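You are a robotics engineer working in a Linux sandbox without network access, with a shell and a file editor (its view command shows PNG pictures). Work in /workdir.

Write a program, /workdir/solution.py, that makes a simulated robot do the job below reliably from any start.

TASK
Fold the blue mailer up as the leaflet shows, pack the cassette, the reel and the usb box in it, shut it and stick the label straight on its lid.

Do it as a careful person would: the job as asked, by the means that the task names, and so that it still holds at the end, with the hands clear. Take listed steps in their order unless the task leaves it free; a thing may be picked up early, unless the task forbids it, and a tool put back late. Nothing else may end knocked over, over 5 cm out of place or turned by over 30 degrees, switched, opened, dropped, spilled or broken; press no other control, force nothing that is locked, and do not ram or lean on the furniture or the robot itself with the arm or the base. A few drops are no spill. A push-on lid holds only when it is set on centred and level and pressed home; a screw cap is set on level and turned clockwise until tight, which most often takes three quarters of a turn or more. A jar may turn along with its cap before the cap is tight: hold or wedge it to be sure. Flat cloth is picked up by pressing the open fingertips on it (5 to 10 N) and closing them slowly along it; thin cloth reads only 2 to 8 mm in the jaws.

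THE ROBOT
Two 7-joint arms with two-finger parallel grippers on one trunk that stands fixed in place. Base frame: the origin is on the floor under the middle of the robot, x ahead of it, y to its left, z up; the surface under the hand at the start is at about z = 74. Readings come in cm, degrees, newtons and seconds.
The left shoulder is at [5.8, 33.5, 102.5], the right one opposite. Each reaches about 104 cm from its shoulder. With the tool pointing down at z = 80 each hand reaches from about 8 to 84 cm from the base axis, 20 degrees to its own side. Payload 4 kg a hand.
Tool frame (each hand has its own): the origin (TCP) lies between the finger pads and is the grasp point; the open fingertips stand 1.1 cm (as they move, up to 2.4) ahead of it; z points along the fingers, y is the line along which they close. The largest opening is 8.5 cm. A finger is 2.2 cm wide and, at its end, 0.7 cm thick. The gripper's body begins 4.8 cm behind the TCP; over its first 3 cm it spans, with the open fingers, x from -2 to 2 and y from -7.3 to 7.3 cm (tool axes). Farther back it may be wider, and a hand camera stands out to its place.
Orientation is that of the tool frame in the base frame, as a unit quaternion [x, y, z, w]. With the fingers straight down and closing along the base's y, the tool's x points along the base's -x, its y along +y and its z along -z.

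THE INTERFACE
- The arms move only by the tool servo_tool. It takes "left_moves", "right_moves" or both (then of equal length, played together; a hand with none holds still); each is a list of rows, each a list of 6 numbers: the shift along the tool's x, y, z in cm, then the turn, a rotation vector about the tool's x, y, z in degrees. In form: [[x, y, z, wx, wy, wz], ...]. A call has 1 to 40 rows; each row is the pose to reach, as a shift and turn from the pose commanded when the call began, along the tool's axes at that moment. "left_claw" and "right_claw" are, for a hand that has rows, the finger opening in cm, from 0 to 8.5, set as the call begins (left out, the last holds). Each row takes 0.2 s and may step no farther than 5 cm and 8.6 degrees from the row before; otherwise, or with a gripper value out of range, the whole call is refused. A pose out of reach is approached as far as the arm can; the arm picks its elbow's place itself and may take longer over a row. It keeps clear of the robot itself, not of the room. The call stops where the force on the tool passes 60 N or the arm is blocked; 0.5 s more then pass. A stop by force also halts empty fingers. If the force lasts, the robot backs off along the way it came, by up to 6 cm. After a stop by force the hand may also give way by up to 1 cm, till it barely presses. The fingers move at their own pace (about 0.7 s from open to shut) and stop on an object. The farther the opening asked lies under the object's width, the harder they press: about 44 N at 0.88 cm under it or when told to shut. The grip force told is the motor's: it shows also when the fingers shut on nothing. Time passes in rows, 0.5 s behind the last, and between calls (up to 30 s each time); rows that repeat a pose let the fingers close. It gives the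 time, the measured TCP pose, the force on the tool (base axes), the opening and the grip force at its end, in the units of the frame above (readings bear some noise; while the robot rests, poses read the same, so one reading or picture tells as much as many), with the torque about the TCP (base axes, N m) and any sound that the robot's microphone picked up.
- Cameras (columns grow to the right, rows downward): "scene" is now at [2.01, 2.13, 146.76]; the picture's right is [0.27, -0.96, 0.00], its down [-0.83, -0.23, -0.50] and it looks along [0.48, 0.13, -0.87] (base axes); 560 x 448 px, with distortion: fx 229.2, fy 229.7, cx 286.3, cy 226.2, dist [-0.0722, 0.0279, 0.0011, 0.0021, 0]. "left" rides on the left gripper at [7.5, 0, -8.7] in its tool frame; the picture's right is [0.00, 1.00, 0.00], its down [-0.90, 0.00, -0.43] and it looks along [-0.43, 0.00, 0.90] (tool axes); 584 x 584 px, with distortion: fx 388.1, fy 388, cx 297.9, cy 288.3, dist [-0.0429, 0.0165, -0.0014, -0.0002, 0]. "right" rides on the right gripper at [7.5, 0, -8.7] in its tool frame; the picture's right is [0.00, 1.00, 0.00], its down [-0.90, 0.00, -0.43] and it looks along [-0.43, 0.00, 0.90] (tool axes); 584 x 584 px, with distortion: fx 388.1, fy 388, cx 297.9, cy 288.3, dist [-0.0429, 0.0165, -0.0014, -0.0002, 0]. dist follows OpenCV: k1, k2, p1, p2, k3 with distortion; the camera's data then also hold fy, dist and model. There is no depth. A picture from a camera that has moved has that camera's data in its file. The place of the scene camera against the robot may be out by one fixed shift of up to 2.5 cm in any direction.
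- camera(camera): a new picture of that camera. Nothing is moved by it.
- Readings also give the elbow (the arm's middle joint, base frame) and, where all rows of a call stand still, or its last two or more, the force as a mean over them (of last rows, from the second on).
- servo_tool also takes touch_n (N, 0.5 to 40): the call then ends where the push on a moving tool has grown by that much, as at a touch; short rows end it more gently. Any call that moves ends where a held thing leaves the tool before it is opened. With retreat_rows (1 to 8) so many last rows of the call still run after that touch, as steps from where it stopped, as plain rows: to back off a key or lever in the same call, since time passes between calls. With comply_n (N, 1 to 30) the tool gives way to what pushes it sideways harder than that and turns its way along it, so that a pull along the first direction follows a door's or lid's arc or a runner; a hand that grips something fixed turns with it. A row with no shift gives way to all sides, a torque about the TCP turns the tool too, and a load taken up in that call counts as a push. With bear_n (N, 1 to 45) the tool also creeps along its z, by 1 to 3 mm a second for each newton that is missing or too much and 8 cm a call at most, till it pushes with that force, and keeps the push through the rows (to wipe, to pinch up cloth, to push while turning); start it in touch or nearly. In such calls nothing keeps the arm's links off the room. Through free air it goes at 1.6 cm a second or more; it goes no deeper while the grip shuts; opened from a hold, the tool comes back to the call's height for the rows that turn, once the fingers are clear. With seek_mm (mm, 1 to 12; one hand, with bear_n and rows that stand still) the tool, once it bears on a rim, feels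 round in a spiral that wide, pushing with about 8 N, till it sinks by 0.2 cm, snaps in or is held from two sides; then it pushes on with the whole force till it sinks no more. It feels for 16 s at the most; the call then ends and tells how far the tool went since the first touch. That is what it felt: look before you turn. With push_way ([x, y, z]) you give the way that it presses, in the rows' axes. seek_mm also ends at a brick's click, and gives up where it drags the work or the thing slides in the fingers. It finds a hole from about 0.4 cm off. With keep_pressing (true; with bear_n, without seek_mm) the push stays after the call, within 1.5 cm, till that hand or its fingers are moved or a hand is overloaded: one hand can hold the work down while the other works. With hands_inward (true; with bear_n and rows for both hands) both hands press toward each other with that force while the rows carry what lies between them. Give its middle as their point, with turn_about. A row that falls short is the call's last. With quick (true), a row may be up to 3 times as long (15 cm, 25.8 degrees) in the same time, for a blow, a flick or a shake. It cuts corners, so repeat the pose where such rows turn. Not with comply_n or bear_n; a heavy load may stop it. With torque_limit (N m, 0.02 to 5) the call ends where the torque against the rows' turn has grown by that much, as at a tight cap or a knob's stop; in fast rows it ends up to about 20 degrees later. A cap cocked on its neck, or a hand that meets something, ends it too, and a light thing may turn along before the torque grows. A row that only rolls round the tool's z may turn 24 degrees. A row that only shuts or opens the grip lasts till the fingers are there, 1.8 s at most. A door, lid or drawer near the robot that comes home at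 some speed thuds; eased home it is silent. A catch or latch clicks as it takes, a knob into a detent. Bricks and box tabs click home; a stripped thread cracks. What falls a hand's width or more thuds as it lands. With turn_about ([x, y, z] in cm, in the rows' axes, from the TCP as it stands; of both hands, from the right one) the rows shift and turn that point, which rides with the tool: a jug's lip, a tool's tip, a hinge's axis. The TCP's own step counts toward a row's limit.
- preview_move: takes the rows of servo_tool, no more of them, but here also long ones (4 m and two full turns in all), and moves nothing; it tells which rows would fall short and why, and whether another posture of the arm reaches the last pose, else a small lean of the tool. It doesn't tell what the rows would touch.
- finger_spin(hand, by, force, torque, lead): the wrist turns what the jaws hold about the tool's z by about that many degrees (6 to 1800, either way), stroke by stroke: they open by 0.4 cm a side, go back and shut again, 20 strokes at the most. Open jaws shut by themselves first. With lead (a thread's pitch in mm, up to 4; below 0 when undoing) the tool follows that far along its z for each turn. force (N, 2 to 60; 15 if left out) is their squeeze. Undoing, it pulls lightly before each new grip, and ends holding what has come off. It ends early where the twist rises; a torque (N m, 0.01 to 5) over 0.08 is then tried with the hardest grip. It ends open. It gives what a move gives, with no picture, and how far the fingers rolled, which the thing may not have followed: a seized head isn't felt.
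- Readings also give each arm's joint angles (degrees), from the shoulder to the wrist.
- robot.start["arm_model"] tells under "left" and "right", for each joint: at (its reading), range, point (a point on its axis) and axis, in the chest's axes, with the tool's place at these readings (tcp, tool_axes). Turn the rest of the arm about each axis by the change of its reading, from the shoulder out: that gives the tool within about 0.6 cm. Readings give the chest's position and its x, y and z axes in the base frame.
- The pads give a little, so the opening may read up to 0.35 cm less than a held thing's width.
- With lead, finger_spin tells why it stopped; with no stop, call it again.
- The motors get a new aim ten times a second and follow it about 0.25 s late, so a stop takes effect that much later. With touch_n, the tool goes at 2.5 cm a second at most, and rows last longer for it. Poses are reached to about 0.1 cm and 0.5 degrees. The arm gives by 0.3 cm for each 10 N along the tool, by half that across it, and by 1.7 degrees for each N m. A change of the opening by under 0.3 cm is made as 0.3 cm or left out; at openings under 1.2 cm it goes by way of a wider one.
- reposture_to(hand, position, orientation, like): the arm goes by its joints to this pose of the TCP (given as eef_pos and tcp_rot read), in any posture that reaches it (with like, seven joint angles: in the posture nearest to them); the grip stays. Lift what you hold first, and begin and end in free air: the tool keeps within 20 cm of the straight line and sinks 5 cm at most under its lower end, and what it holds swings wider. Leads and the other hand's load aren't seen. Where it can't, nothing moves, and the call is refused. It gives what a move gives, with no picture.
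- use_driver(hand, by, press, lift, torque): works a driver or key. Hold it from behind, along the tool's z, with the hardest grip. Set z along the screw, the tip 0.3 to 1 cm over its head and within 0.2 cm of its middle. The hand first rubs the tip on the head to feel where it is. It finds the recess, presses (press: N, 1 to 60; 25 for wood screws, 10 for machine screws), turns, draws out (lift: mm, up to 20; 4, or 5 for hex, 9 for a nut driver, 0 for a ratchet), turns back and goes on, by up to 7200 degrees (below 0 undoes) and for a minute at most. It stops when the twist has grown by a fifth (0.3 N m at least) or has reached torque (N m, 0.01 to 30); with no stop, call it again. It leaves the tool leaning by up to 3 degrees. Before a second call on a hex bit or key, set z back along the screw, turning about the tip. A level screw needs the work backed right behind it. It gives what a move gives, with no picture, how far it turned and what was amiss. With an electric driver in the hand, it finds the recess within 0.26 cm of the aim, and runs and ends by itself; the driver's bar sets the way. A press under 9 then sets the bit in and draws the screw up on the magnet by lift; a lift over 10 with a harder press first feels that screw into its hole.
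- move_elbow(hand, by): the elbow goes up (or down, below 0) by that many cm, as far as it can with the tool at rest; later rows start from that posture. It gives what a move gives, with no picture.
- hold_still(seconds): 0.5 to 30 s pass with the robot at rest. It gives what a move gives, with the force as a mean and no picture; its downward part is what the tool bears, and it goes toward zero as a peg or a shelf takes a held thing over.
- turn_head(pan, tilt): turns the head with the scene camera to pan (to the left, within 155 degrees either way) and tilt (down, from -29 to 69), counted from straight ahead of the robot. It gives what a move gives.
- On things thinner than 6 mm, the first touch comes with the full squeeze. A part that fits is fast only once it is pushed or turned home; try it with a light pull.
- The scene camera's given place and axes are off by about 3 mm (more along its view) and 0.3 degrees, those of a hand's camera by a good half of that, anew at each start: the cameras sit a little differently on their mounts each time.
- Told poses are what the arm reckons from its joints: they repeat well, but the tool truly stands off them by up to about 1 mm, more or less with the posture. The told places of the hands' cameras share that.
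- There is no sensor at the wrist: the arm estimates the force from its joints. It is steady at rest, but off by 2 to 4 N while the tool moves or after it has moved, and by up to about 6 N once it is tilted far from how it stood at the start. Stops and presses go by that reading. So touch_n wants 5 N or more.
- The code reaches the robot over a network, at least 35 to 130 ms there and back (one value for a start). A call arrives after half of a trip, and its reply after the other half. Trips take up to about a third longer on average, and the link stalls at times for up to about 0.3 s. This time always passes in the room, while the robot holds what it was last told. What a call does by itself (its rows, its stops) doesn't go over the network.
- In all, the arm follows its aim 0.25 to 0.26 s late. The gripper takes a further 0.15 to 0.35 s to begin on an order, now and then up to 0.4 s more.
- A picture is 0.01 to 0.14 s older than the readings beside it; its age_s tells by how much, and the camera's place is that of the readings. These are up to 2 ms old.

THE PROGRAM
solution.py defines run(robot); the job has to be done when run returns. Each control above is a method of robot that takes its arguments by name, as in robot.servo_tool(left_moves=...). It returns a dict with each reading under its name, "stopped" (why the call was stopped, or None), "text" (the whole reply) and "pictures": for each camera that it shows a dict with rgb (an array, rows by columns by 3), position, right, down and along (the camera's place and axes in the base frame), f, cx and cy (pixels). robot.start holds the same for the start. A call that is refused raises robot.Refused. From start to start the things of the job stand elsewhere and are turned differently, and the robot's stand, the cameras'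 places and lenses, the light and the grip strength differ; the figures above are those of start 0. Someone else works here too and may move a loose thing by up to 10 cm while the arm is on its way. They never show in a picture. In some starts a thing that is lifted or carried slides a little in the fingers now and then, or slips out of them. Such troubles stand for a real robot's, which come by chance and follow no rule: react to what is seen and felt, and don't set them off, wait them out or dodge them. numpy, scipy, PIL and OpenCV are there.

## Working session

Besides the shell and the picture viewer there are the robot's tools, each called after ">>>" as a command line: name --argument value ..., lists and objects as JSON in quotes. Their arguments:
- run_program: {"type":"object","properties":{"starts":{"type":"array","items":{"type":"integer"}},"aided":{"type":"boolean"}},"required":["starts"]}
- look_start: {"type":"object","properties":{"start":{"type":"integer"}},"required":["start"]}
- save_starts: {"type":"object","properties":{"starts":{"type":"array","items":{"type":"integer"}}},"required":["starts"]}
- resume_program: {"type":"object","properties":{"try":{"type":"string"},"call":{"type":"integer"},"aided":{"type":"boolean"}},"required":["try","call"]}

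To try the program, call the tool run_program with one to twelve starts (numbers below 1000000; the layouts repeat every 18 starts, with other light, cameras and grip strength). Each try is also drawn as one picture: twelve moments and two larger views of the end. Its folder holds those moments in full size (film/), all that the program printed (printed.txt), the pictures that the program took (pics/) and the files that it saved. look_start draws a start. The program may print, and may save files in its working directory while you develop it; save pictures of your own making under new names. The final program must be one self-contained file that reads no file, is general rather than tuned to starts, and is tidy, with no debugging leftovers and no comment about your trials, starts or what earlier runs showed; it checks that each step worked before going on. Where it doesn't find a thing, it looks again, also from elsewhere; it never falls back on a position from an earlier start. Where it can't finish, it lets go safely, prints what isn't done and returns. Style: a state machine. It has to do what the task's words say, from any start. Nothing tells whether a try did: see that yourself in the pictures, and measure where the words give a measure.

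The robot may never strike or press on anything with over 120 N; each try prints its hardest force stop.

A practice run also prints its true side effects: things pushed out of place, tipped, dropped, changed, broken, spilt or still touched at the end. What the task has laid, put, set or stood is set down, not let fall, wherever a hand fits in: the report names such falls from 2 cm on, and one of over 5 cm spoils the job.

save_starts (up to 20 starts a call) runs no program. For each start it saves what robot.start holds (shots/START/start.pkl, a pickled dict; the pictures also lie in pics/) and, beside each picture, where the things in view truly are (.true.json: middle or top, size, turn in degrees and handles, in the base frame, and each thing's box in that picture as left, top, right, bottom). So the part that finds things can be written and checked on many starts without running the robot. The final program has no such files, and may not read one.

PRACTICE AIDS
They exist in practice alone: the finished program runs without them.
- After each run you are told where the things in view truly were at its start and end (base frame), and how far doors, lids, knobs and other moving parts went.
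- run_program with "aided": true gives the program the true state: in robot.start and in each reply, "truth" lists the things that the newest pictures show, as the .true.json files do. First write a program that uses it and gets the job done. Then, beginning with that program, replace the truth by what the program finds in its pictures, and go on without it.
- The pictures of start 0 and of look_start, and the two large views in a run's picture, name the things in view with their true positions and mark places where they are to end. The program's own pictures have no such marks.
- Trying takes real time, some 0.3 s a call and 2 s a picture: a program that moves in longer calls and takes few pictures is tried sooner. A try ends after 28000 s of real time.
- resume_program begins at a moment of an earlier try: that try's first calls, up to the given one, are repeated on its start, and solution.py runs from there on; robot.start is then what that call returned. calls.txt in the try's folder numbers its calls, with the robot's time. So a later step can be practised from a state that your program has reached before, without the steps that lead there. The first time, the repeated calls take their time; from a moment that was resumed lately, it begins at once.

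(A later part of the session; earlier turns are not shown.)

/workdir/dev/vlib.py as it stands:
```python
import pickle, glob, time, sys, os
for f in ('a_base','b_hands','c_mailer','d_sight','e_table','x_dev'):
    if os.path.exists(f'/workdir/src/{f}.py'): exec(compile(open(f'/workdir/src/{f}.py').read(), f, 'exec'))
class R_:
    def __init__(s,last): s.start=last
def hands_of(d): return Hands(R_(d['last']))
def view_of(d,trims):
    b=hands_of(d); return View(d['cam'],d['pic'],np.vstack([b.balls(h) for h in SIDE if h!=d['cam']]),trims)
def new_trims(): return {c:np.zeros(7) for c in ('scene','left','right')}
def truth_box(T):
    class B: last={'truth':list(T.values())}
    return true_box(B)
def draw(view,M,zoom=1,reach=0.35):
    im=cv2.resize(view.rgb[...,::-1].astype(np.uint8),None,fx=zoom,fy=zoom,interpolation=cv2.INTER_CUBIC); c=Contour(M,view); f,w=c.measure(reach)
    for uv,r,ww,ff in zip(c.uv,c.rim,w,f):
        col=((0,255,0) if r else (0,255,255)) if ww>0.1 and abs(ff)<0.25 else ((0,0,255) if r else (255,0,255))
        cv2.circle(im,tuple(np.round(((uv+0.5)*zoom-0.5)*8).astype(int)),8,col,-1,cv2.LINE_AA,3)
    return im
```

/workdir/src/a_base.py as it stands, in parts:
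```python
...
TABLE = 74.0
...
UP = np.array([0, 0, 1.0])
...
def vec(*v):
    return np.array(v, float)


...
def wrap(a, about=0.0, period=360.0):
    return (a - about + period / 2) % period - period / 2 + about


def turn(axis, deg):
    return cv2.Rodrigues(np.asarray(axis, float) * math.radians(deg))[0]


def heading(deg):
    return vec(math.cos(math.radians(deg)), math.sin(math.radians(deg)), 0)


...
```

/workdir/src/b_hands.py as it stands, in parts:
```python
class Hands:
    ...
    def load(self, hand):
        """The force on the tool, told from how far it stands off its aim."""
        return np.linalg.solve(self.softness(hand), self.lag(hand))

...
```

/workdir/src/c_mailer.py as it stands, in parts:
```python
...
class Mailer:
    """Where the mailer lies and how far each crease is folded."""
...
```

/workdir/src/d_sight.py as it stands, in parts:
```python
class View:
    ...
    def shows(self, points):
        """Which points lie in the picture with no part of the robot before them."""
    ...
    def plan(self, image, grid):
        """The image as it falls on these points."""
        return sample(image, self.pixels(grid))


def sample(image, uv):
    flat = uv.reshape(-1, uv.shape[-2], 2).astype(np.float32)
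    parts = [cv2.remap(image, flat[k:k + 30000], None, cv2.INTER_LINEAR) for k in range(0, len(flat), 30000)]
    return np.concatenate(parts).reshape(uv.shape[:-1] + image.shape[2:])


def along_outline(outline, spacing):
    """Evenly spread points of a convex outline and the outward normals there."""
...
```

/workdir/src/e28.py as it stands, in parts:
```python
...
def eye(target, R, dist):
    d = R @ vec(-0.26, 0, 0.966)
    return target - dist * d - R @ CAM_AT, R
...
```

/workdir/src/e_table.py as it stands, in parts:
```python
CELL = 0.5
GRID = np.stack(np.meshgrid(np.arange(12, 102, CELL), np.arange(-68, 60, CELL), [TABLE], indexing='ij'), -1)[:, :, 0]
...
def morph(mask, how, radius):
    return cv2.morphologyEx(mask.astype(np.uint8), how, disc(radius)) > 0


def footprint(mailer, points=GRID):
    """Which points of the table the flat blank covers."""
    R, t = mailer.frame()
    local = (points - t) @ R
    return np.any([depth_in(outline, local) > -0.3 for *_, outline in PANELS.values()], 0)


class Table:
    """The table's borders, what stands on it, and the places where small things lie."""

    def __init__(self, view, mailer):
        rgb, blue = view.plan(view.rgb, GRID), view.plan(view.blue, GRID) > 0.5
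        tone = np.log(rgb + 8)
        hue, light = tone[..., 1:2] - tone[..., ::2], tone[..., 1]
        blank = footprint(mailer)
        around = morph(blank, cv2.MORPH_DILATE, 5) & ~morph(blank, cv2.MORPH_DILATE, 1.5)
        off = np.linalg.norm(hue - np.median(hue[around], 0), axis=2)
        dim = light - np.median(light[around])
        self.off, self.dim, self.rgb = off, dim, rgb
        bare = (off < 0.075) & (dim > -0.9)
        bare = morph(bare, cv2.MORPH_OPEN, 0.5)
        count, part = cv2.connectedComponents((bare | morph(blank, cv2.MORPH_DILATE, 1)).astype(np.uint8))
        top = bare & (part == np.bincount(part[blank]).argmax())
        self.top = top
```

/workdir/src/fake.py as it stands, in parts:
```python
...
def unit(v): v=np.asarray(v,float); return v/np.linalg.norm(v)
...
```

View /workdir/pics/s.png

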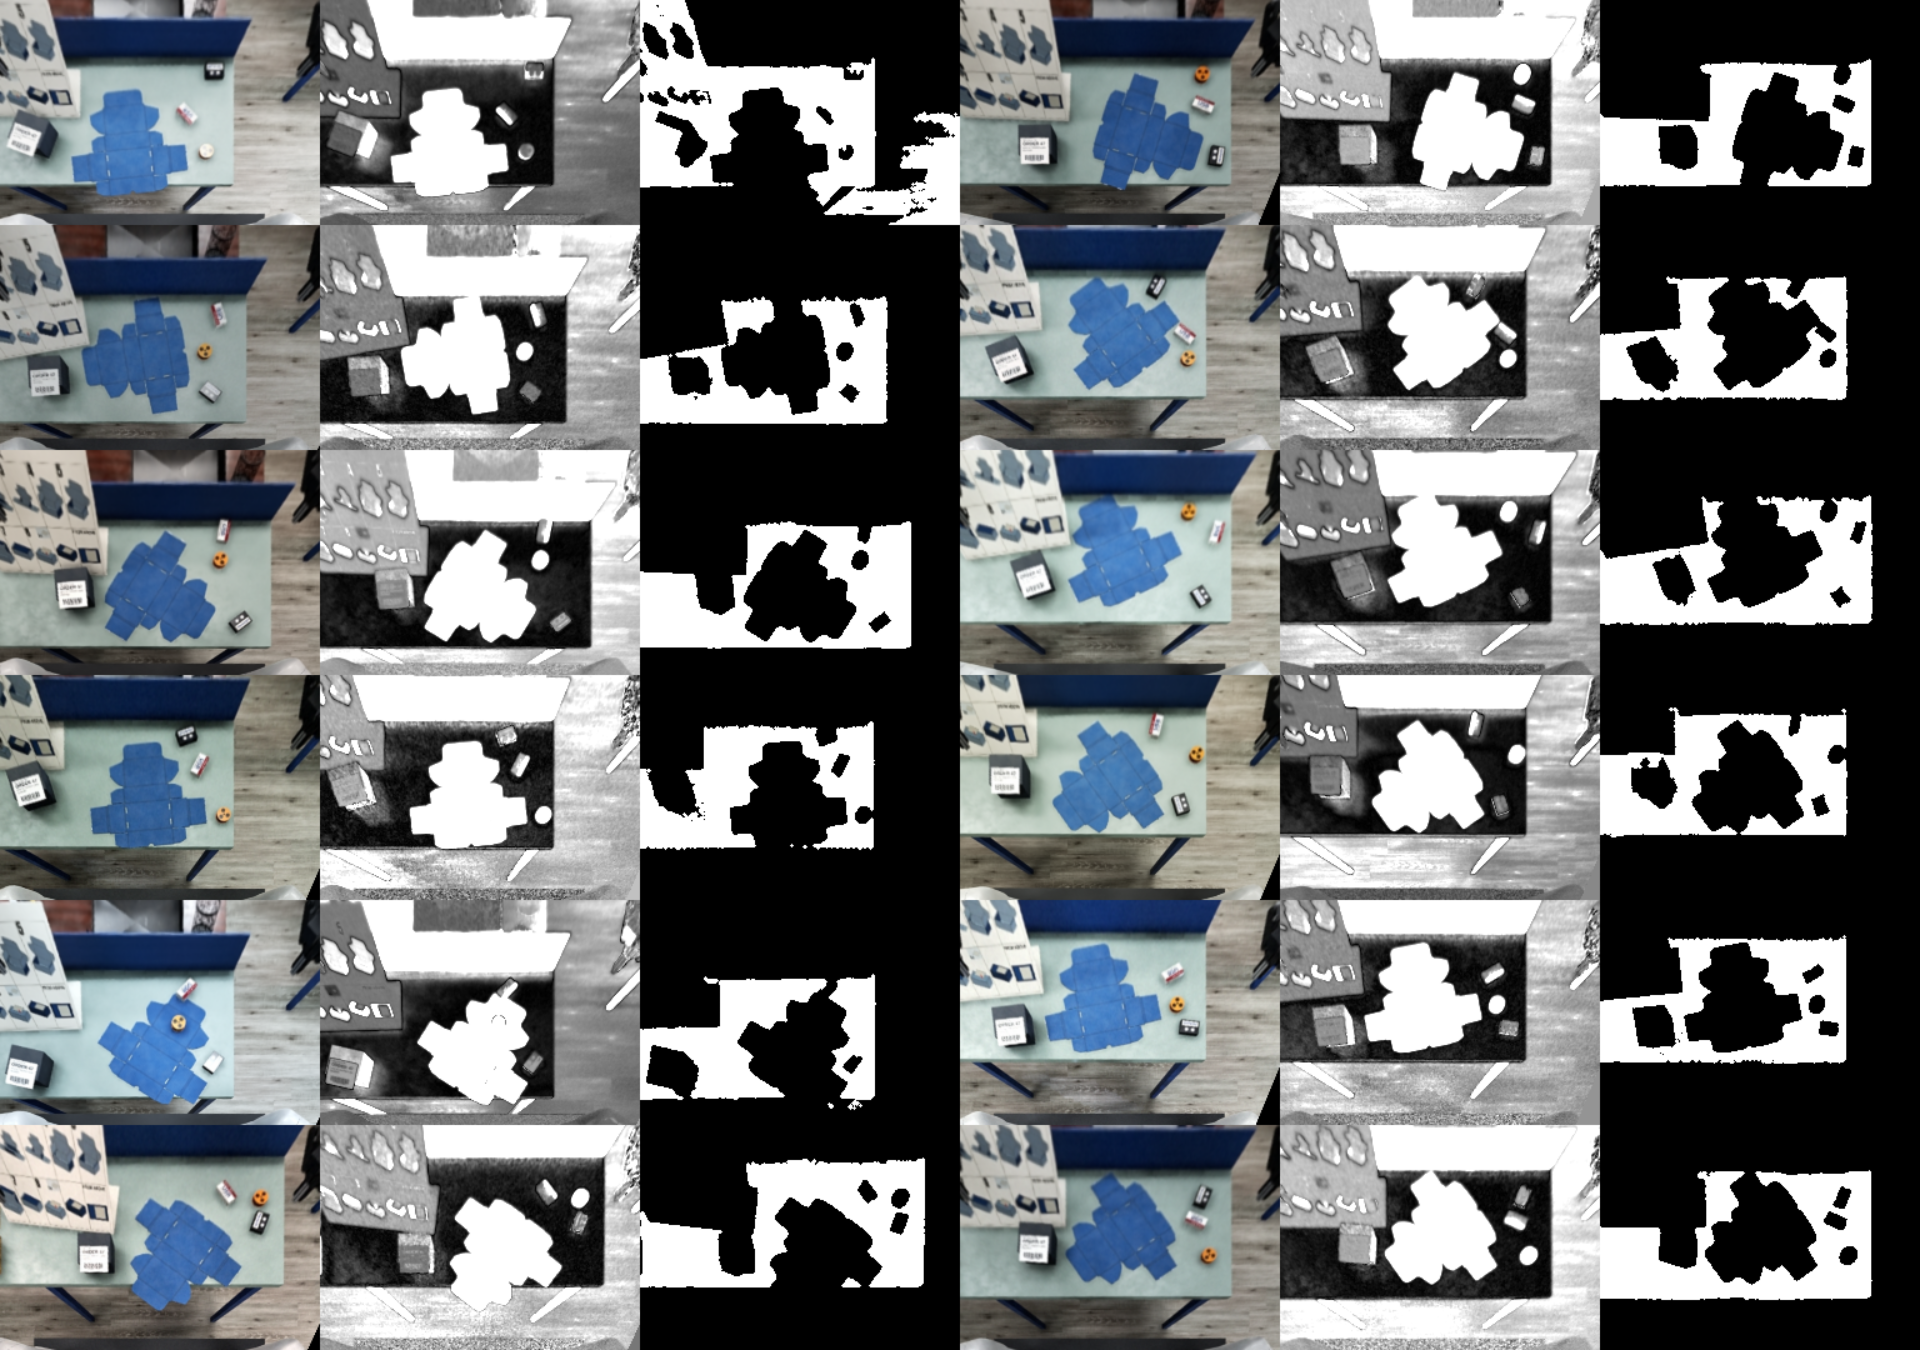

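```bash
cd /workdir/src; python3 - <<'E'
s=open('e_table.py').read()
a=s.index("class Table:")
s=s[:a]+'''class Table:
    """The table's borders, the large things on it, and the spots where small things lie."""

    def __init__(self, view, mailer):
        tone, blue = np.log(view.plan(view.rgb, GRID) + 8), view.plan(view.blue, GRID) > 0.7
        blank = footprint(mailer)
        around = morph(blank, cv2.MORPH_DILATE, 5) & ~morph(blank, cv2.MORPH_DILATE, 1.5)
        green, light = tone @ (-0.5, 1, -0.5), tone[..., 1]
        paler, dim = np.median(green[around]) - green, np.median(light[around]) - light
        gap = np.percentile(paler[(paler > 0.025) & (dim < 0.5) & ~blue], 35)
        bare = (paler < 0.55 * gap) & (dim < 0.9) & ~blue
        x, y = GRID[..., 0], GRID[..., 1]
        top = morph(bare, cv2.MORPH_OPEN, 1) | blank
        self.near = x[np.argmax(top[:, abs(y[0] - mailer.y) < 30].mean(1) > 0.5), 0] + 1
        self.right = y[0, np.argmax(top[(x[:, 0] > self.near) & (x[:, 0] < self.near + 40)].mean(0) > 0.5)] + 0.3
        fence = blue & ~blank & (dim > 0.3)
        self.far = x[np.argmax(fence[:, (y[0] > self.right + 2) & (y[0] < self.right + 40)].mean(1) > 0.6), 0]
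        inside = (x > self.near + 1) & (x < self.far - 1.5) & (y > self.right + 0.5)
        taken = morph(inside & ~bare & ~(blank & blue), cv2.MORPH_OPEN, 0.5)
        taken = morph(morph(taken, cv2.MORPH_CLOSE, 1), cv2.MORPH_OPEN, 1)
        _, part, stats, _ = cv2.connectedComponentsWithStats(taken.astype(np.uint8))
        large = taken & ((stats[part, 4] * CELL ** 2 > 170) | (stats[part, 0] + stats[part, 2] == len(y[0])))
        self.things = GRID[large & ~morph(large, cv2.MORPH_ERODE, 0.5)][:, :2]
        mass = cv2.GaussianBlur((taken & ~large).astype(np.float32), (0, 0), 1.8 / CELL)
        self.spots = []
        while mass.max() > 0.3 and len(self.spots) < 6:
            self.spots.append(GRID.reshape(-1, 3)[mass.argmax()])
            mass[np.linalg.norm(GRID - self.spots[-1], axis=2) < 5] = 0
        self.debug = bare, taken, large


def rectangle(length, width):
    return np.array([(-1, -1), (1, -1), (1, 1), (-1, 1)]) * (length / 2, width / 2)


ITEM_HEIGHT = 1.6
ITEMS = {'usb box': rectangle(8.0, 4.2), 'cassette': rectangle(7.4, 5.2),
         'reel': np.array([2.7 * heading(a)[:2] for a in range(0, 360, 20)])}
LABEL = rectangle(10.0, 9.1)
LABEL_HEIGHT = 7.5


def fit_outline(views, outline, near, reach, yaws):
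    """Where about this point a level face of this outline best lies on the views' edges: middle, turn, score."""
    at, out = (np.c_[a, np.zeros(len(a))] for a in along_outline(outline, 0.6))
    size = reach + 1.5 + np.linalg.norm(outline, axis=1).max()
    span = np.arange(-size, size, 0.1)
    patch = np.stack(np.meshgrid(span, span, [0.0]), -1)[:, :, 0] + near
    slopes = []
    for view in views:
        tone = np.sqrt(view.plan(view.rgb, patch))
        seen = cv2.resize(view.shows(patch[::8, ::8]).astype(np.float32), tone.shape[:2])
        for blur in (2.5, 1.0):
            soft = cv2.GaussianBlur(tone, (0, 0), blur)
            gx, gy = (cv2.Sobel(soft, cv2.CV_32F, *d) * blur for d in ((1, 0), (0, 1)))
            form = np.stack([(gx * gx - gy * gy).sum(2), 2 * (gx * gy).sum(2)], -1)
            strength = np.linalg.norm(form, axis=2, keepdims=True)
            slopes.append(form / (strength + 12) * (strength / (strength + 100)) ** 0.25 * seen[..., None])
    middle, yaw = np.zeros(3), 0
    for level, (half, step, turns) in enumerate(((reach, 0.3, yaws), (0.4, 0.1, np.arange(-5, 6)), (0.1, 0.025, np.arange(-1, 1.1, 0.25)))):
        edges = sum(slopes[min(level, 1)::2]) / len(views)
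        offsets = np.arange(-half, half + 1e-6, step)
        places = middle + np.stack(np.meshgrid(offsets, offsets, [0.0]), -1).reshape(-1, 3)
        best = []
        for a in yaw + np.asarray(turns, float):
            R = turn(UP, a)
            nx, ny, _ = (out @ R.T).T
            found = sample(edges, ((places[:, None] + at @ R.T)[..., :2] + size) / 0.1)
            score = np.maximum(found[..., 0] * (nx * nx - ny * ny) + found[..., 1] * 2 * nx * ny, 0).mean(1)
            best.append((score.max(), a, score.argmax()))
        score, yaw, k = max(best)
        middle = places[k]
    return near + middle, yaw, float(score)
'''
open('e_table.py','w').write(s)
E
cat > ../dev/v2.py <<'E'
exec(open('/workdir/dev/vlib.py').read())
cal=pickle.load(open('/tmp/cal.pkl','rb')); ims=[]
for f in sorted(cal):
    D,T,_=pickle.load(open(f,'rb')); trims,x,y,yaw=cal[f]; V=[view_of(d,trims) for d in D]; M=Mailer(x,y,yaw)
    t=Table(V[0],M); bare,taken,large=t.debug
    im=V[0].plan(V[0].rgb,GRID)[...,::-1].copy(); im2=im.copy(); im2[bare]=(0,160,0); im2[taken]=(0,255,255); im2[large]=(0,0,255)
    for p in t.spots: cv2.circle(im2,(int((p[1]+68)*2),int((p[0]-12)*2)),2,(0,0,0),-1)
    cv2.rectangle(im,(int((t.right+68)*2),int((t.near-12)*2)),(255,int((t.far-12)*2)),(0,0,255))
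    ims.append(np.hstack([a[::-1,::-1] for a in (im,im2)]).astype(np.uint8))
    print(f[-11:-9],t.near,round(t.right,1),t.far,len(t.spots),'side',t.things[:,1].min(),[round(min(np.linalg.norm(p[:2]-T[n]['centre'][:2]) for p in t.spots),1) for n in ITEMS])
    o=[]
    for k,n in enumerate(ITEMS):
        c=vec(*T[n]['centre'][:2],TABLE+1.6)
        for vs in ([V[0]],[V[5+k]],[V[0],V[5+k]]):
            t0=time.time(); r={m:fit_outline(vs,ITEMS[m],c+(0.7,-0.9,0),2.4,range(0,180,6) if m!='reel' else [0]) for m in ITEMS}
            p,a,sc=r[n]; o.append(f"{np.linalg.norm((p-c)[:2]):.1f}/{wrap(a-T[n]['yaw'],0,180) if n!='reel' else 0:.0f}/{sc:.2f}:{max(v[2] for m,v in r.items() if m!=n):.2f}")
        o.append('|')
    c=vec(*T['label']['centre'])
    for vs in ([V[0]],[V[8]]):
        p,a,sc=fit_outline(vs,LABEL,c+(1,1,0),3,range(-135,-44,5)); o.append(f"L{np.round((p-c)[:2],1)}/{wrap(a-T['label']['yaw']):.1f}/{sc:.2f}")
    print('   ',' '.join(o))
cv2.imwrite('/workdir/pics/s.png',cv2.resize(np.vstack([np.hstack(ims[i:i+3]) for i in range(0,12,3)]),None,fx=1.25,fy=1.25))
E
time python3 ../dev/v2.py
```

```text
18 28.0 -33.2 79.5 6 side 27.5 [np.float64(0.7), np.float64(1.2), np.float64(0.3)]
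    0.0/1/0.16:0.11 0.2/1/0.42:0.37 0.2/1/0.28:0.21 | 0.8/2/0.56:0.55 0.3/0/0.64:0.50 0.2/0/0.57:0.43 | 0.2/0/0.39:0.17 0.8/0/0.51:0.23 0.1/0/0.48:0.18 | L[-0.1 -0.1]/0.2/0.62 L[0.  0.1]/0.2/0.90
19 28.5 -48.2 79.5 4 side 15.5 [np.float64(1.3), np.float64(0.1), np.float64(5.7)]
    0.2/-0/0.51:0.28 0.0/-0/0.83:0.45 0.1/-0/0.64:0.32 | 0.8/-0/0.67:0.54 0.5/0/0.56:0.53 0.6/-0/0.57:0.52 | 0.3/0/0.43:0.24 0.1/0/0.85:0.31 0.1/0/0.60:0.22 | L[0.3 0.1]/-0.2/0.80 L[-0.   0.1]/0.0/0.94
20 23.5 -38.2 74.5 3 side 24.5 [np.float64(1.2), np.float64(0.6), np.float64(12.2)]
    0.1/-2/0.32:0.26 0.0/-1/0.76:0.42 0.0/-1/0.53:0.29 | 0.6/0/0.42:0.34 0.4/-3/0.64:0.52 0.3/-1/0.49:0.36 | 0.2/0/0.36:0.17 0.0/0/0.79:0.23 0.1/0/0.57:0.18 | L[0.2 0. ]/-0.5/0.75 L[0.1 0. ]/-0.2/0.90
21 33.0 -38.2 84.0 6 side 27.5 [np.float64(1.5), np.float64(1.9), np.float64(8.6)]
    0.1/-0/0.45:0.25 0.1/-0/0.76:0.42 0.1/-0/0.61:0.31 | 1.2/8/0.54:0.49 0.5/0/0.55:0.44 0.4/0/0.47:0.42 | 0.2/0/0.37:0.18 0.1/0/0.77:0.27 0.1/0/0.56:0.20 | L[ 0.  -0.2]/-0.2/0.76 L[-0.  0.]/0.2/0.91
22 24.0 -48.2 74.0 2 side 16.5 [np.float64(0.7), np.float64(0.4), np.float64(11.7)]
    0.2/-1/0.51:0.32 0.1/-0/0.82:0.52 0.0/-0/0.63:0.39 | 0.2/0/0.60:0.57 0.3/-2/0.58:0.48 0.2/0/0.59:0.50 | 0.3/0/0.40:0.23 0.1/0/0.86:0.27 0.1/0/0.60:0.22 | L[ 0.2 -0.1]/0.2/0.81 L[0.1 0. ]/0.5/0.92
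23 32.0 -48.7 84.5 4 side 16.0 [np.float64(1.8), np.float64(0.6), np.float64(12.9)]
    0.1/-1/0.32:0.21 0.2/0/0.75:0.41 0.1/0/0.53:0.25 | 0.1/0/0.60:0.45 0.2/1/0.65:0.49 0.2/1/0.61:0.42 | 1.4/0/0.40:0.23 0.1/0/0.78:0.33 0.1/0/0.51:0.24 | L[-0.  -0.1]/-0.2/0.73 L[0.  0.1]/-0.2/0.90
24 33.5 -33.2 84.0 6 side 34.0 [np.float64(1.3), np.float64(1.5), np.float64(0.4)]
    0.2/-0/0.47:0.26 0.1/1/0.77:0.37 0.1/0/0.60:0.32 | 1.0/2/0.54:0.64 0.4/0/0.65:0.51 0.6/-0/0.57:0.50 | 0.3/0/0.45:0.18 0.1/0/0.77:0.25 0.1/0/0.59:0.22 | L[0.1 0. ]/0.0/0.82 L[-0.1  0. ]/0.5/0.94
25 32.5 -38.2 89.5 6 side 24.5 [np.float64(1.8), np.float64(0.3), np.float64(18.9)]
    0.2/-0/0.48:0.31 0.0/0/0.75:0.39 0.1/0/0.59:0.31 | 0.1/-1/0.70:0.57 0.2/1/0.70:0.49 0.2/1/0.67:0.50 | 0.4/0/0.42:0.22 0.0/0/0.80:0.26 0.1/0/0.56:0.20 | L[ 0.3 -0.1]/-0.2/0.72 L[0.1 0. ]/0.0/0.92
26 23.5 -33.2 74.0 3 side 27.5 [np.float64(0.7), np.float64(0.7), np.float64(14.3)]
    0.1/-2/0.42:0.25 0.0/0/0.74:0.41 0.1/-0/0.56:0.29 | 0.1/3/0.38:0.35 0.3/-1/0.63:0.55 0.7/-1/0.46:0.40 | 0.1/0/0.68:0.29 0.1/0/0.92:0.31 0.1/0/0.79:0.28 | L[-0.1 -0.3]/0.5/0.77 L[ 0.  -0.1]/0.2/0.91
27 37.5 -38.2 89.0 3 side 26.5 [np.float64(1.1), np.float64(0.4), np.float64(10.3)]
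    0.3/0/0.30:0.18 0.0/0/0.75:0.43 0.1/1/0.51:0.29 | 1.0/2/0.64:0.55 0.5/1/0.61:0.50 0.2/1/0.54:0.45 | 0.4/0/0.47:0.17 0.1/0/0.80:0.23 0.1/0/0.58:0.18 | L[ 0.1 -0.1]/0.0/0.71 L[0.  0.1]/0.0/0.84
28 37.5 -53.7 89.5 5 side 12.5 [np.float64(1.7), np.float64(0.8), np.float64(3.9)]
    0.0/0/0.44:0.25 0.0/0/0.82:0.46 0.0/0/0.62:0.33 | 0.2/-1/0.61:0.58 0.1/-1/0.63:0.52 0.1/-1/0.58:0.49 | 0.1/0/0.46:0.20 0.1/0/0.86:0.28 0.1/0/0.65:0.22 | L[ 0.1 -0.1]/0.0/0.80 L[0.1 0. ]/0.2/0.92
29 33.0 -48.2 84.5 6 side 17.5 [np.float64(1.2), np.float64(0.7), np.float64(11.8)]
    0.2/0/0.26:0.29 0.1/0/0.78:0.50 0.1/0/0.50:0.32 | 1.2/-5/0.46:0.48 0.1/2/0.59:0.46 0.2/-2/0.48:0.42 | 0.1/0/0.41:0.19 0.1/0/0.84:0.24 0.0/0/0.61:0.19 | L[ 0.  -0.1]/-0.2/0.74 L[0. 0.]/-0.2/0.93
real	0m8.461s
user	0m8.475s
sys	0m0.155s
```

View /workdir/pics/s.png

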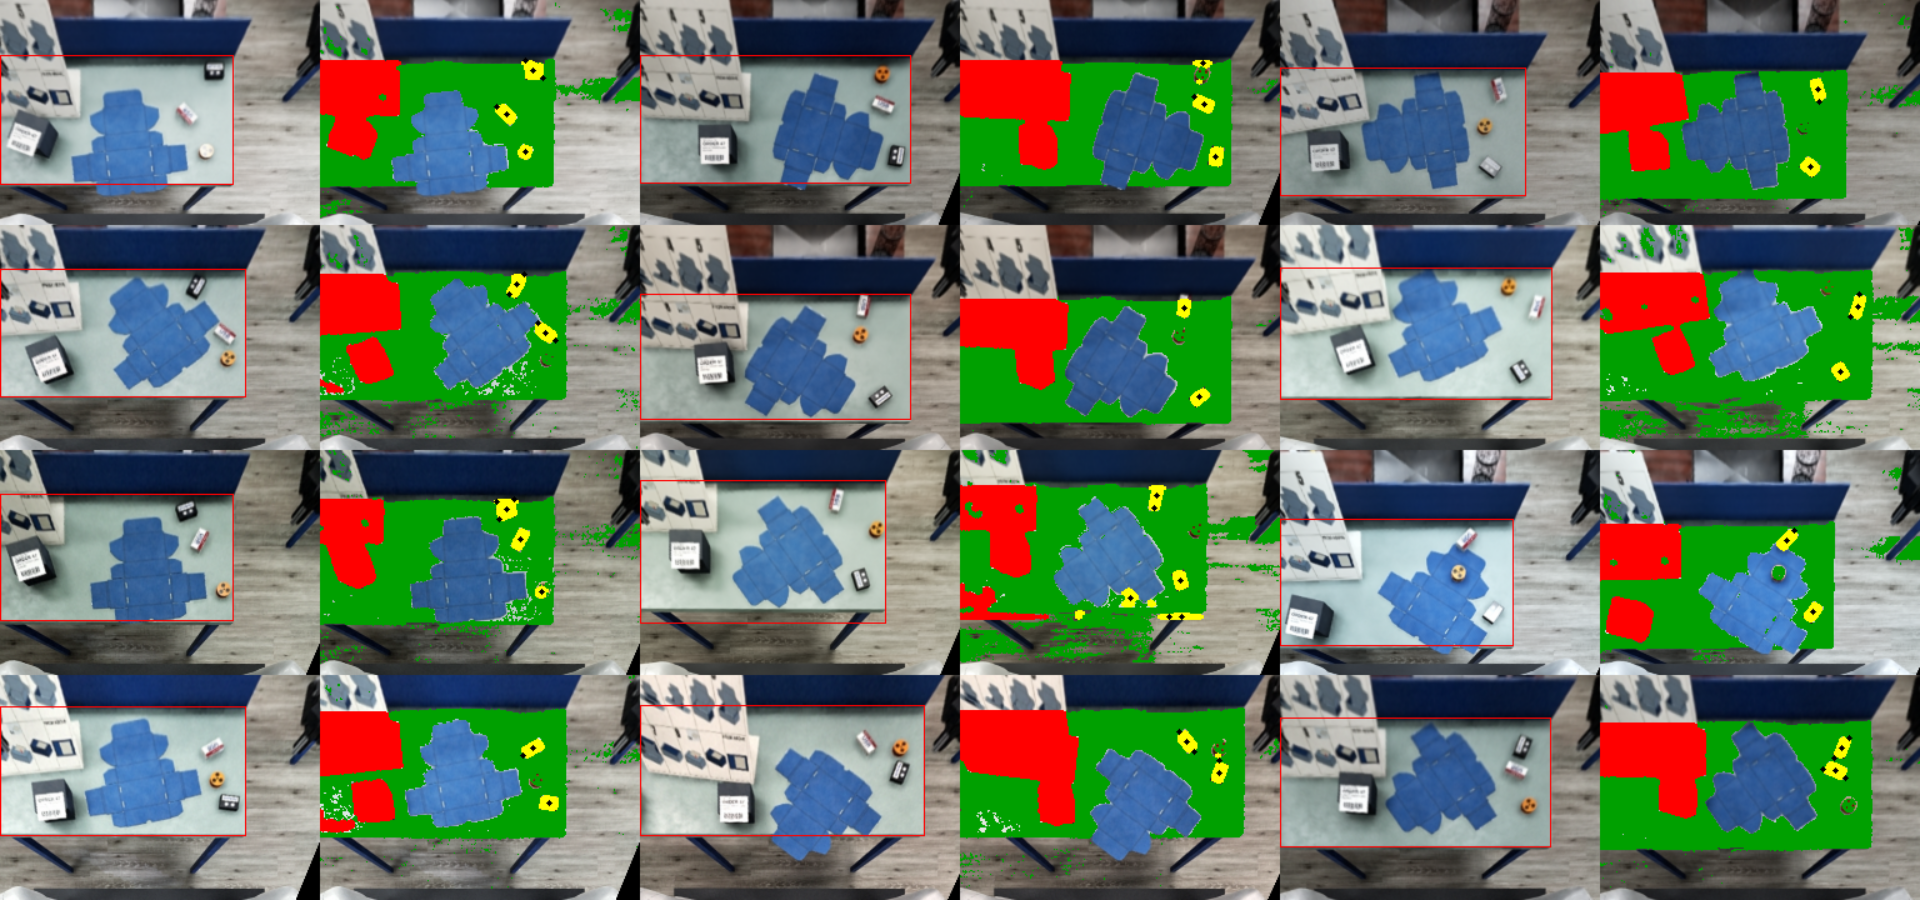

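```bash
cd /workdir/src; python3 - <<'E'
s=open('e_table.py').read()
s=s.replace("tone @ (-0.5, 1, -0.5)","tone @ (-1, 1, 0)").replace("paler > 0.025) & (dim < 0.5) & ~blue], 35)","paler > 0.04) & (dim < 0.5) & ~blue], 25)").replace("paler < 0.55 * gap","paler < 0.6 * gap")
s=s.replace("axis=2) < 5] = 0","axis=2) < 5.5] = 0").replace("mass.max() > 0.3","mass.max() > 0.33")
a=s.index("def fit_outline")
s=s[:a]+'''def edge_map(view, patch, blur):
    """The edges that a view shows on a level patch: their doubled direction, and their strength from 0 to 1."""
    soft = cv2.GaussianBlur(np.sqrt(view.plan(view.rgb, patch)), (0, 0), blur)
    gx, gy = (cv2.Sobel(soft, cv2.CV_32F, *d) * blur for d in ((1, 0), (0, 1)))
    form = np.stack([(gx * gx - gy * gy).sum(2), 2 * (gx * gy).sum(2)], -1)
    size = np.linalg.norm(form, axis=2, keepdims=True) + 1e-6
    seen = cv2.resize(view.shows(patch[::8, ::8]).astype(np.float32), soft.shape[:2])[..., None]
    return np.dstack([form / size, np.ones_like(size)]) * seen * size / (size + 12) * (size / (size + 100)) ** 0.25


def fit_slab(views, outline, thickness, near, reach, yaws):
    """Where about this point of its top face a slab best lies on the views' edges: middle, turn and score."""
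    at, out = (np.c_[a, np.zeros(len(a))] for a in along_outline(outline, 0.6))
    size = reach + 3 + np.linalg.norm(outline, axis=1).max()
    span = np.arange(-size, size, 0.1)
    patch = np.stack(np.meshgrid(span, span, [0.0]), -1)[:, :, 0] + near
    middle, yaw = np.zeros(3), 0
    for blur, half, step, turns in ((2.0, reach, 0.3, yaws), (1.0, 0.4, 0.1, range(-5, 6)), (1.0, 0.1, 0.033, np.arange(-1, 1.1, 0.25))):
        maps = [edge_map(view, patch, blur) for view in views]
        offsets = np.arange(-half, half + 1e-6, step)
        places = middle + np.stack(np.meshgrid(offsets, offsets, [0.0]), -1).reshape(-1, 3)
        best = []
        for a in yaw + np.asarray(turns, float):
            R, score = turn(UP, a), 0
            nx, ny, _ = (normals := out @ R.T).T
            for view, edges in zip(views, maps):
                read = lambda points: sample(edges, ((places[:, None] + points)[..., :2] + size) / 0.1)
                along = lambda e: np.maximum(e[..., 0] * (nx * nx - ny * ny) + e[..., 1] * 2 * nx * ny, 0)
                top = at @ R.T
                back = (view.eye - near - middle - top) * thickness / (view.eye[2] - near[2] + thickness)
                rim = top + back * ((back * normals).sum(1, keepdims=True) > 0)
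                score += (0.75 * along(read(rim)) + 0.25 * along(read(top)) - 0.6 * along(read(rim + (0.3 + 0.3 * blur) * normals))).mean(1)
            best.append((score.max() / len(views), a, score.argmax()))
        score, yaw, k = max(best)
        middle = places[k]
    return near + middle, yaw, float(score)
'''
open('e_table.py','w').write(s)
s=open('../dev/v2.py').read()
s=s.replace("fit_outline(vs,ITEMS[m],","fit_slab(vs,ITEMS[m],1.6,").replace("fit_outline(vs,LABEL,","fit_slab(vs,LABEL,0,").replace("[round(min(np.linalg.norm(p[:2]-T[n]['centre'][:2]) for p in t.spots),1) for n in ITEMS]","[float(round(min(np.linalg.norm(p[:2]-T[n]['centre'][:2]) for p in t.spots),1)) for n in ITEMS]")
open('../dev/v2.py','w').write(s)
E
time python3 ../dev/v2.py
```

```text
18 28.0 -33.2 79.5 3 side 28.0 [0.8, 0.8, 0.3]
    0.1/0/0.13:0.08 0.5/-0/0.37:0.32 0.5/0/0.21:0.17 | 0.1/-2/0.51:0.31 0.4/1/0.67:0.39 0.3/1/0.55:0.33 | 0.2/0/0.30:0.12 0.8/0/0.44:0.22 0.2/0/0.34:0.14 | L[-0.1 -0.1]/0.2/0.52 L[-0.   0.1]/0.0/0.86
19 28.5 -48.2 79.5 5 side 15.5 [1.3, 0.1, 2.2]
    0.2/-1/0.34:0.18 0.1/-0/0.59:0.31 0.0/-0/0.45:0.23 | 0.1/0/0.57:0.32 0.5/1/0.48:0.33 0.1/0/0.49:0.29 | 0.1/0/0.38:0.16 0.1/0/0.70:0.27 0.1/0/0.53:0.20 | L[0.3 0. ]/-0.8/0.62 L[-0. -0.]/0.0/0.89
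20 23.5 -38.2 74.5 6 side 24.5 [14.7, 0.6, 0.5]
    0.1/0/0.22:0.19 0.0/-0/0.61:0.31 0.0/-0/0.41:0.23 | 0.1/0/0.34:0.25 0.3/-3/0.53:0.35 0.3/-2/0.40:0.23 | 0.1/0/0.35:0.14 0.1/0/0.61:0.21 0.1/0/0.48:0.15 | L[ 0.2 -0.1]/-0.5/0.66 L[0.1 0. ]/-0.5/0.87
21 33.0 -38.2 84.0 6 side 27.5 [1.5, 21.2, 0.6]
    0.1/0/0.30:0.19 0.1/0/0.52:0.34 0.1/0/0.41:0.25 | 0.2/1/0.50:0.37 0.5/0/0.54:0.29 0.4/0/0.50:0.25 | 0.1/0/0.37:0.15 0.1/0/0.60:0.22 0.1/0/0.48:0.17 | L[ 0.1 -0.2]/0.0/0.54 L[-0. -0.]/0.0/0.87
22 24.0 -48.2 74.0 3 side 17.0 [0.7, 0.6, 0.7]
    0.0/0/0.38:0.30 0.0/-0/0.66:0.35 0.0/0/0.52:0.27 | 0.1/0/0.59:0.30 0.2/0/0.48:0.41 0.2/0/0.53:0.30 | 0.1/0/0.39:0.18 0.0/0/0.68:0.22 0.1/0/0.53:0.17 | L[ 0.2 -0.2]/0.2/0.60 L[ 0.1 -0. ]/0.2/0.88
23 33.0 -48.2 84.5 6 side 16.0 [1.8, 0.6, 1.2]
    0.2/-2/0.22:0.14 0.2/0/0.63:0.33 0.1/0/0.41:0.22 | 0.0/1/0.59:0.38 0.2/1/0.53:0.45 0.1/1/0.54:0.36 | 0.1/0/0.30:0.14 0.1/0/0.60:0.23 0.1/0/0.45:0.18 | L[-0.  -0.1]/0.0/0.45 L[-0.   0.1]/-0.2/0.86
24 33.5 -33.2 84.0 3 side 33.5 [1.3, 1.5, 0.7]
    0.2/0/0.40:0.19 0.0/0/0.63:0.34 0.1/0/0.50:0.24 | 0.2/-2/0.56:0.34 0.4/-0/0.63:0.37 0.4/0/0.59:0.34 | 0.2/0/0.41:0.17 0.1/0/0.59:0.22 0.1/0/0.49:0.18 | L[ 0.2 -0. ]/0.2/0.62 L[-0.1 -0. ]/0.5/0.93
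25 38.0 -38.2 89.5 4 side 29.5 [1.1, 0.3, 0.8]
    0.1/-1/0.41:0.23 0.0/0/0.58:0.38 0.0/0/0.49:0.31 | 0.1/-1/0.71:0.44 0.2/2/0.58:0.48 0.2/0/0.62:0.42 | 0.2/0/0.43:0.17 0.0/0/0.64:0.22 0.1/0/0.52:0.20 | L[ 0.3 -0.2]/0.0/0.50 L[ 0.1 -0. ]/0.0/0.86
26 23.5 -33.2 74.0 3 side 27.5 [1.4, 0.3, 0.3]
    0.1/-1/0.31:0.21 0.0/0/0.66:0.34 0.0/-0/0.48:0.26 | 0.1/2/0.34:0.25 0.3/-2/0.55:0.48 0.2/-1/0.41:0.30 | 0.3/0/0.49:0.24 0.2/0/0.75:0.24 0.2/0/0.59:0.23 | L[-0.1 -0.4]/0.5/0.72 L[-0.  -0.2]/0.2/0.88
27 38.0 -38.2 89.0 3 side 26.5 [1.1, 0.4, 0.8]
    0.1/0/0.19:0.13 0.0/0/0.60:0.36 0.0/0/0.39:0.24 | 0.2/0/0.63:0.40 0.5/1/0.56:0.34 0.2/1/0.54:0.28 | 0.2/0/0.44:0.16 0.1/0/0.63:0.22 0.1/0/0.52:0.18 | L[ 0.1 -0.2]/-0.2/0.50 L[-0.   0.1]/-0.2/0.78
28 38.0 -53.2 89.5 6 side 12.5 [1.7, 0.8, 1.4]
    0.3/0/0.27:0.20 0.1/1/0.53:0.31 0.1/0/0.38:0.22 | 0.1/-0/0.62:0.49 0.2/2/0.52:0.30 0.1/1/0.55:0.35 | 0.1/0/0.42:0.17 0.1/0/0.68:0.23 0.1/0/0.55:0.18 | L[ 0.1 -0.2]/0.0/0.66 L[ 0.1 -0. ]/0.2/0.85
29 33.5 -48.2 84.5 3 side 17.5 [1.2, 0.7, 0.9]
    2.8/0/0.29:0.22 0.0/1/0.64:0.32 0.1/0/0.40:0.22 | 0.2/0/0.41:0.32 0.3/2/0.49:0.28 0.2/1/0.44:0.25 | 0.1/0/0.35:0.13 0.1/0/0.64:0.22 0.0/0/0.50:0.16 | L[-0.1 -0.2]/-0.8/0.47 L[-0. -0.]/-0.5/0.87
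real	0m23.724s
user	0m23.628s
sys	0m0.121s
```

View /workdir/pics/s.png

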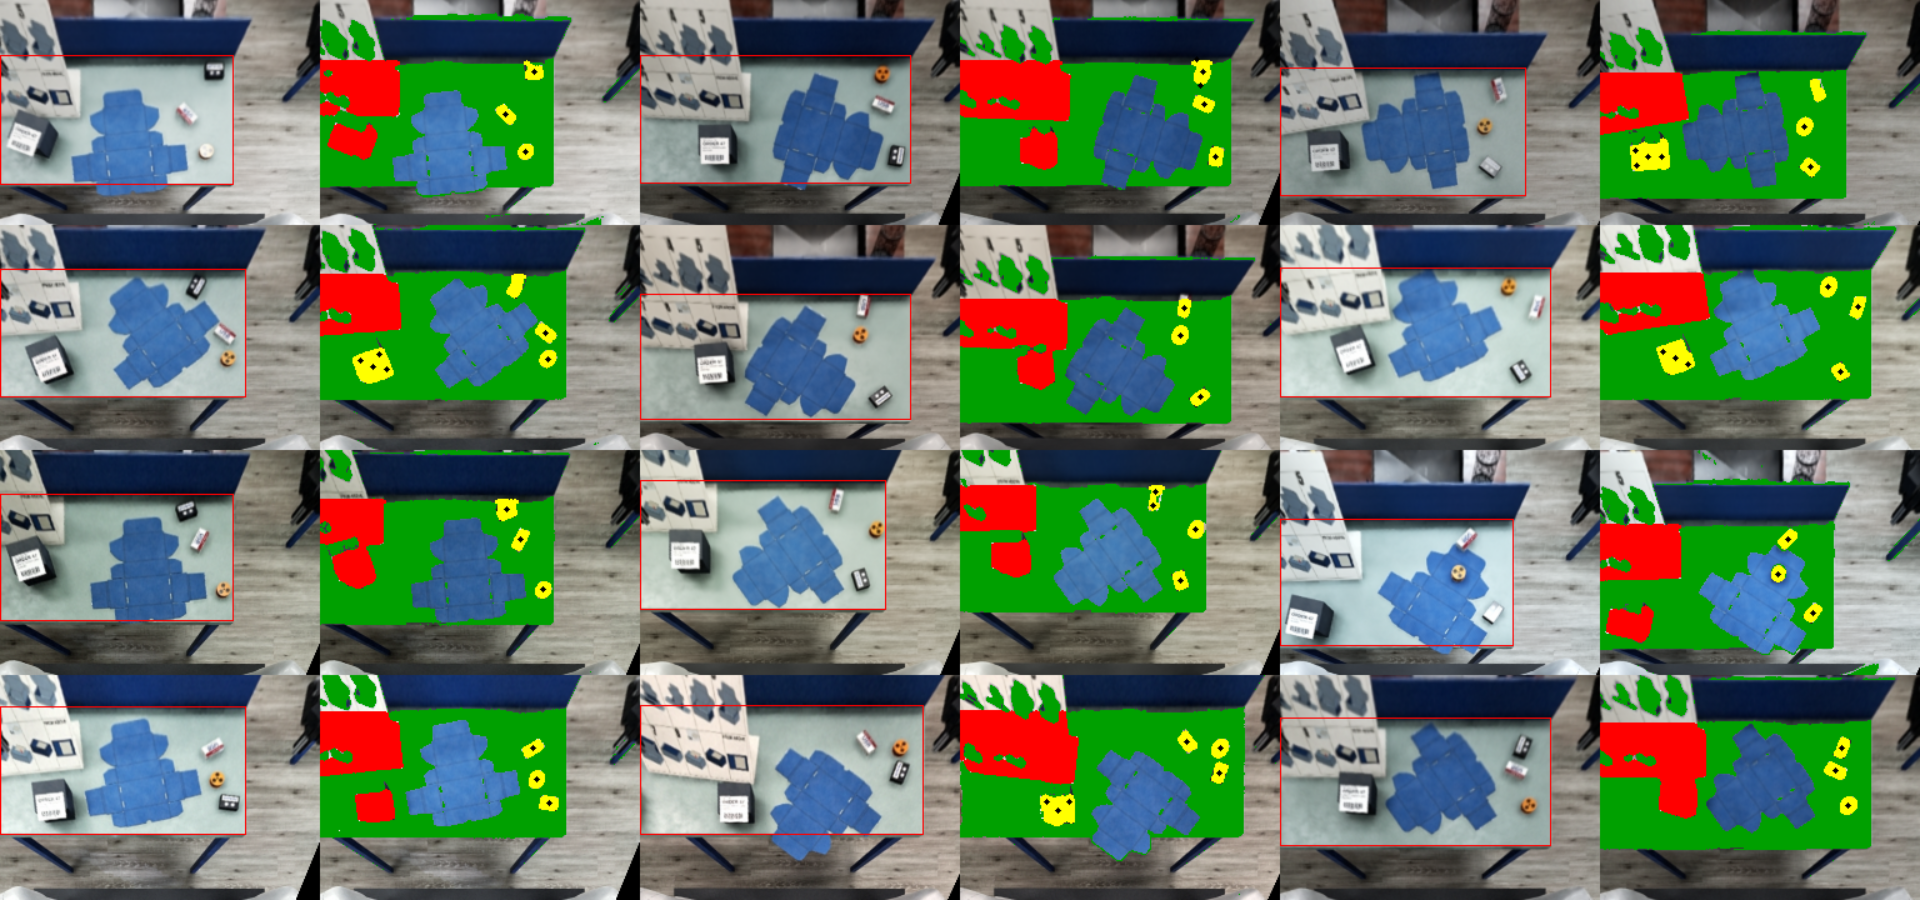

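```bash
cd /workdir/src; cat > ../dev/v3.py <<'E'
exec(open('/workdir/dev/vlib.py').read())
cal=pickle.load(open('/tmp/cal.pkl','rb')); ims=[]
for f in sorted(cal):
    D,T,_=pickle.load(open(f,'rb')); trims,x,y,yaw=cal[f]; V=[view_of(d,trims) for d in D]
    n='cassette' if '18' not in f else 'reel'; v=V[6 if n=='cassette' else 7]; c=vec(*T[n]['centre'][:2],TABLE+1.6)
    span=np.arange(-7,7,0.05); patch=np.stack(np.meshgrid(span,span,[0.]),-1)[:,:,0]+c
    im=(255*(v.plan(v.rgb,patch)[...,::-1]/255)**0.6).astype(np.uint8).copy()
    p,a,sc=fit_slab([v],ITEMS[n],1.6,c+(0.7,-0.9,0),2.4,range(0,180,6))
    for q,aa,col in ((c,T[n]['yaw'],(0,255,0)),(p,a,(0,0,255))):
        P=(ITEMS[n]@turn(UP,aa)[:2,:2].T+(q-c)[:2]+7)/0.05; cv2.polylines(im,[np.round(P).astype(int)],True,col,1)
    e=unit((v.eye-c)[:2]); cv2.line(im,(140,140),tuple((140+e*30).astype(int)),(255,0,255))
    ims.append(im)
cv2.imwrite('/workdir/pics/s.png',np.vstack([np.hstack(ims[i:i+6]) for i in range(0,12,6)]))
E
python3 ../dev/v3.py
```

```text
(no output)
```

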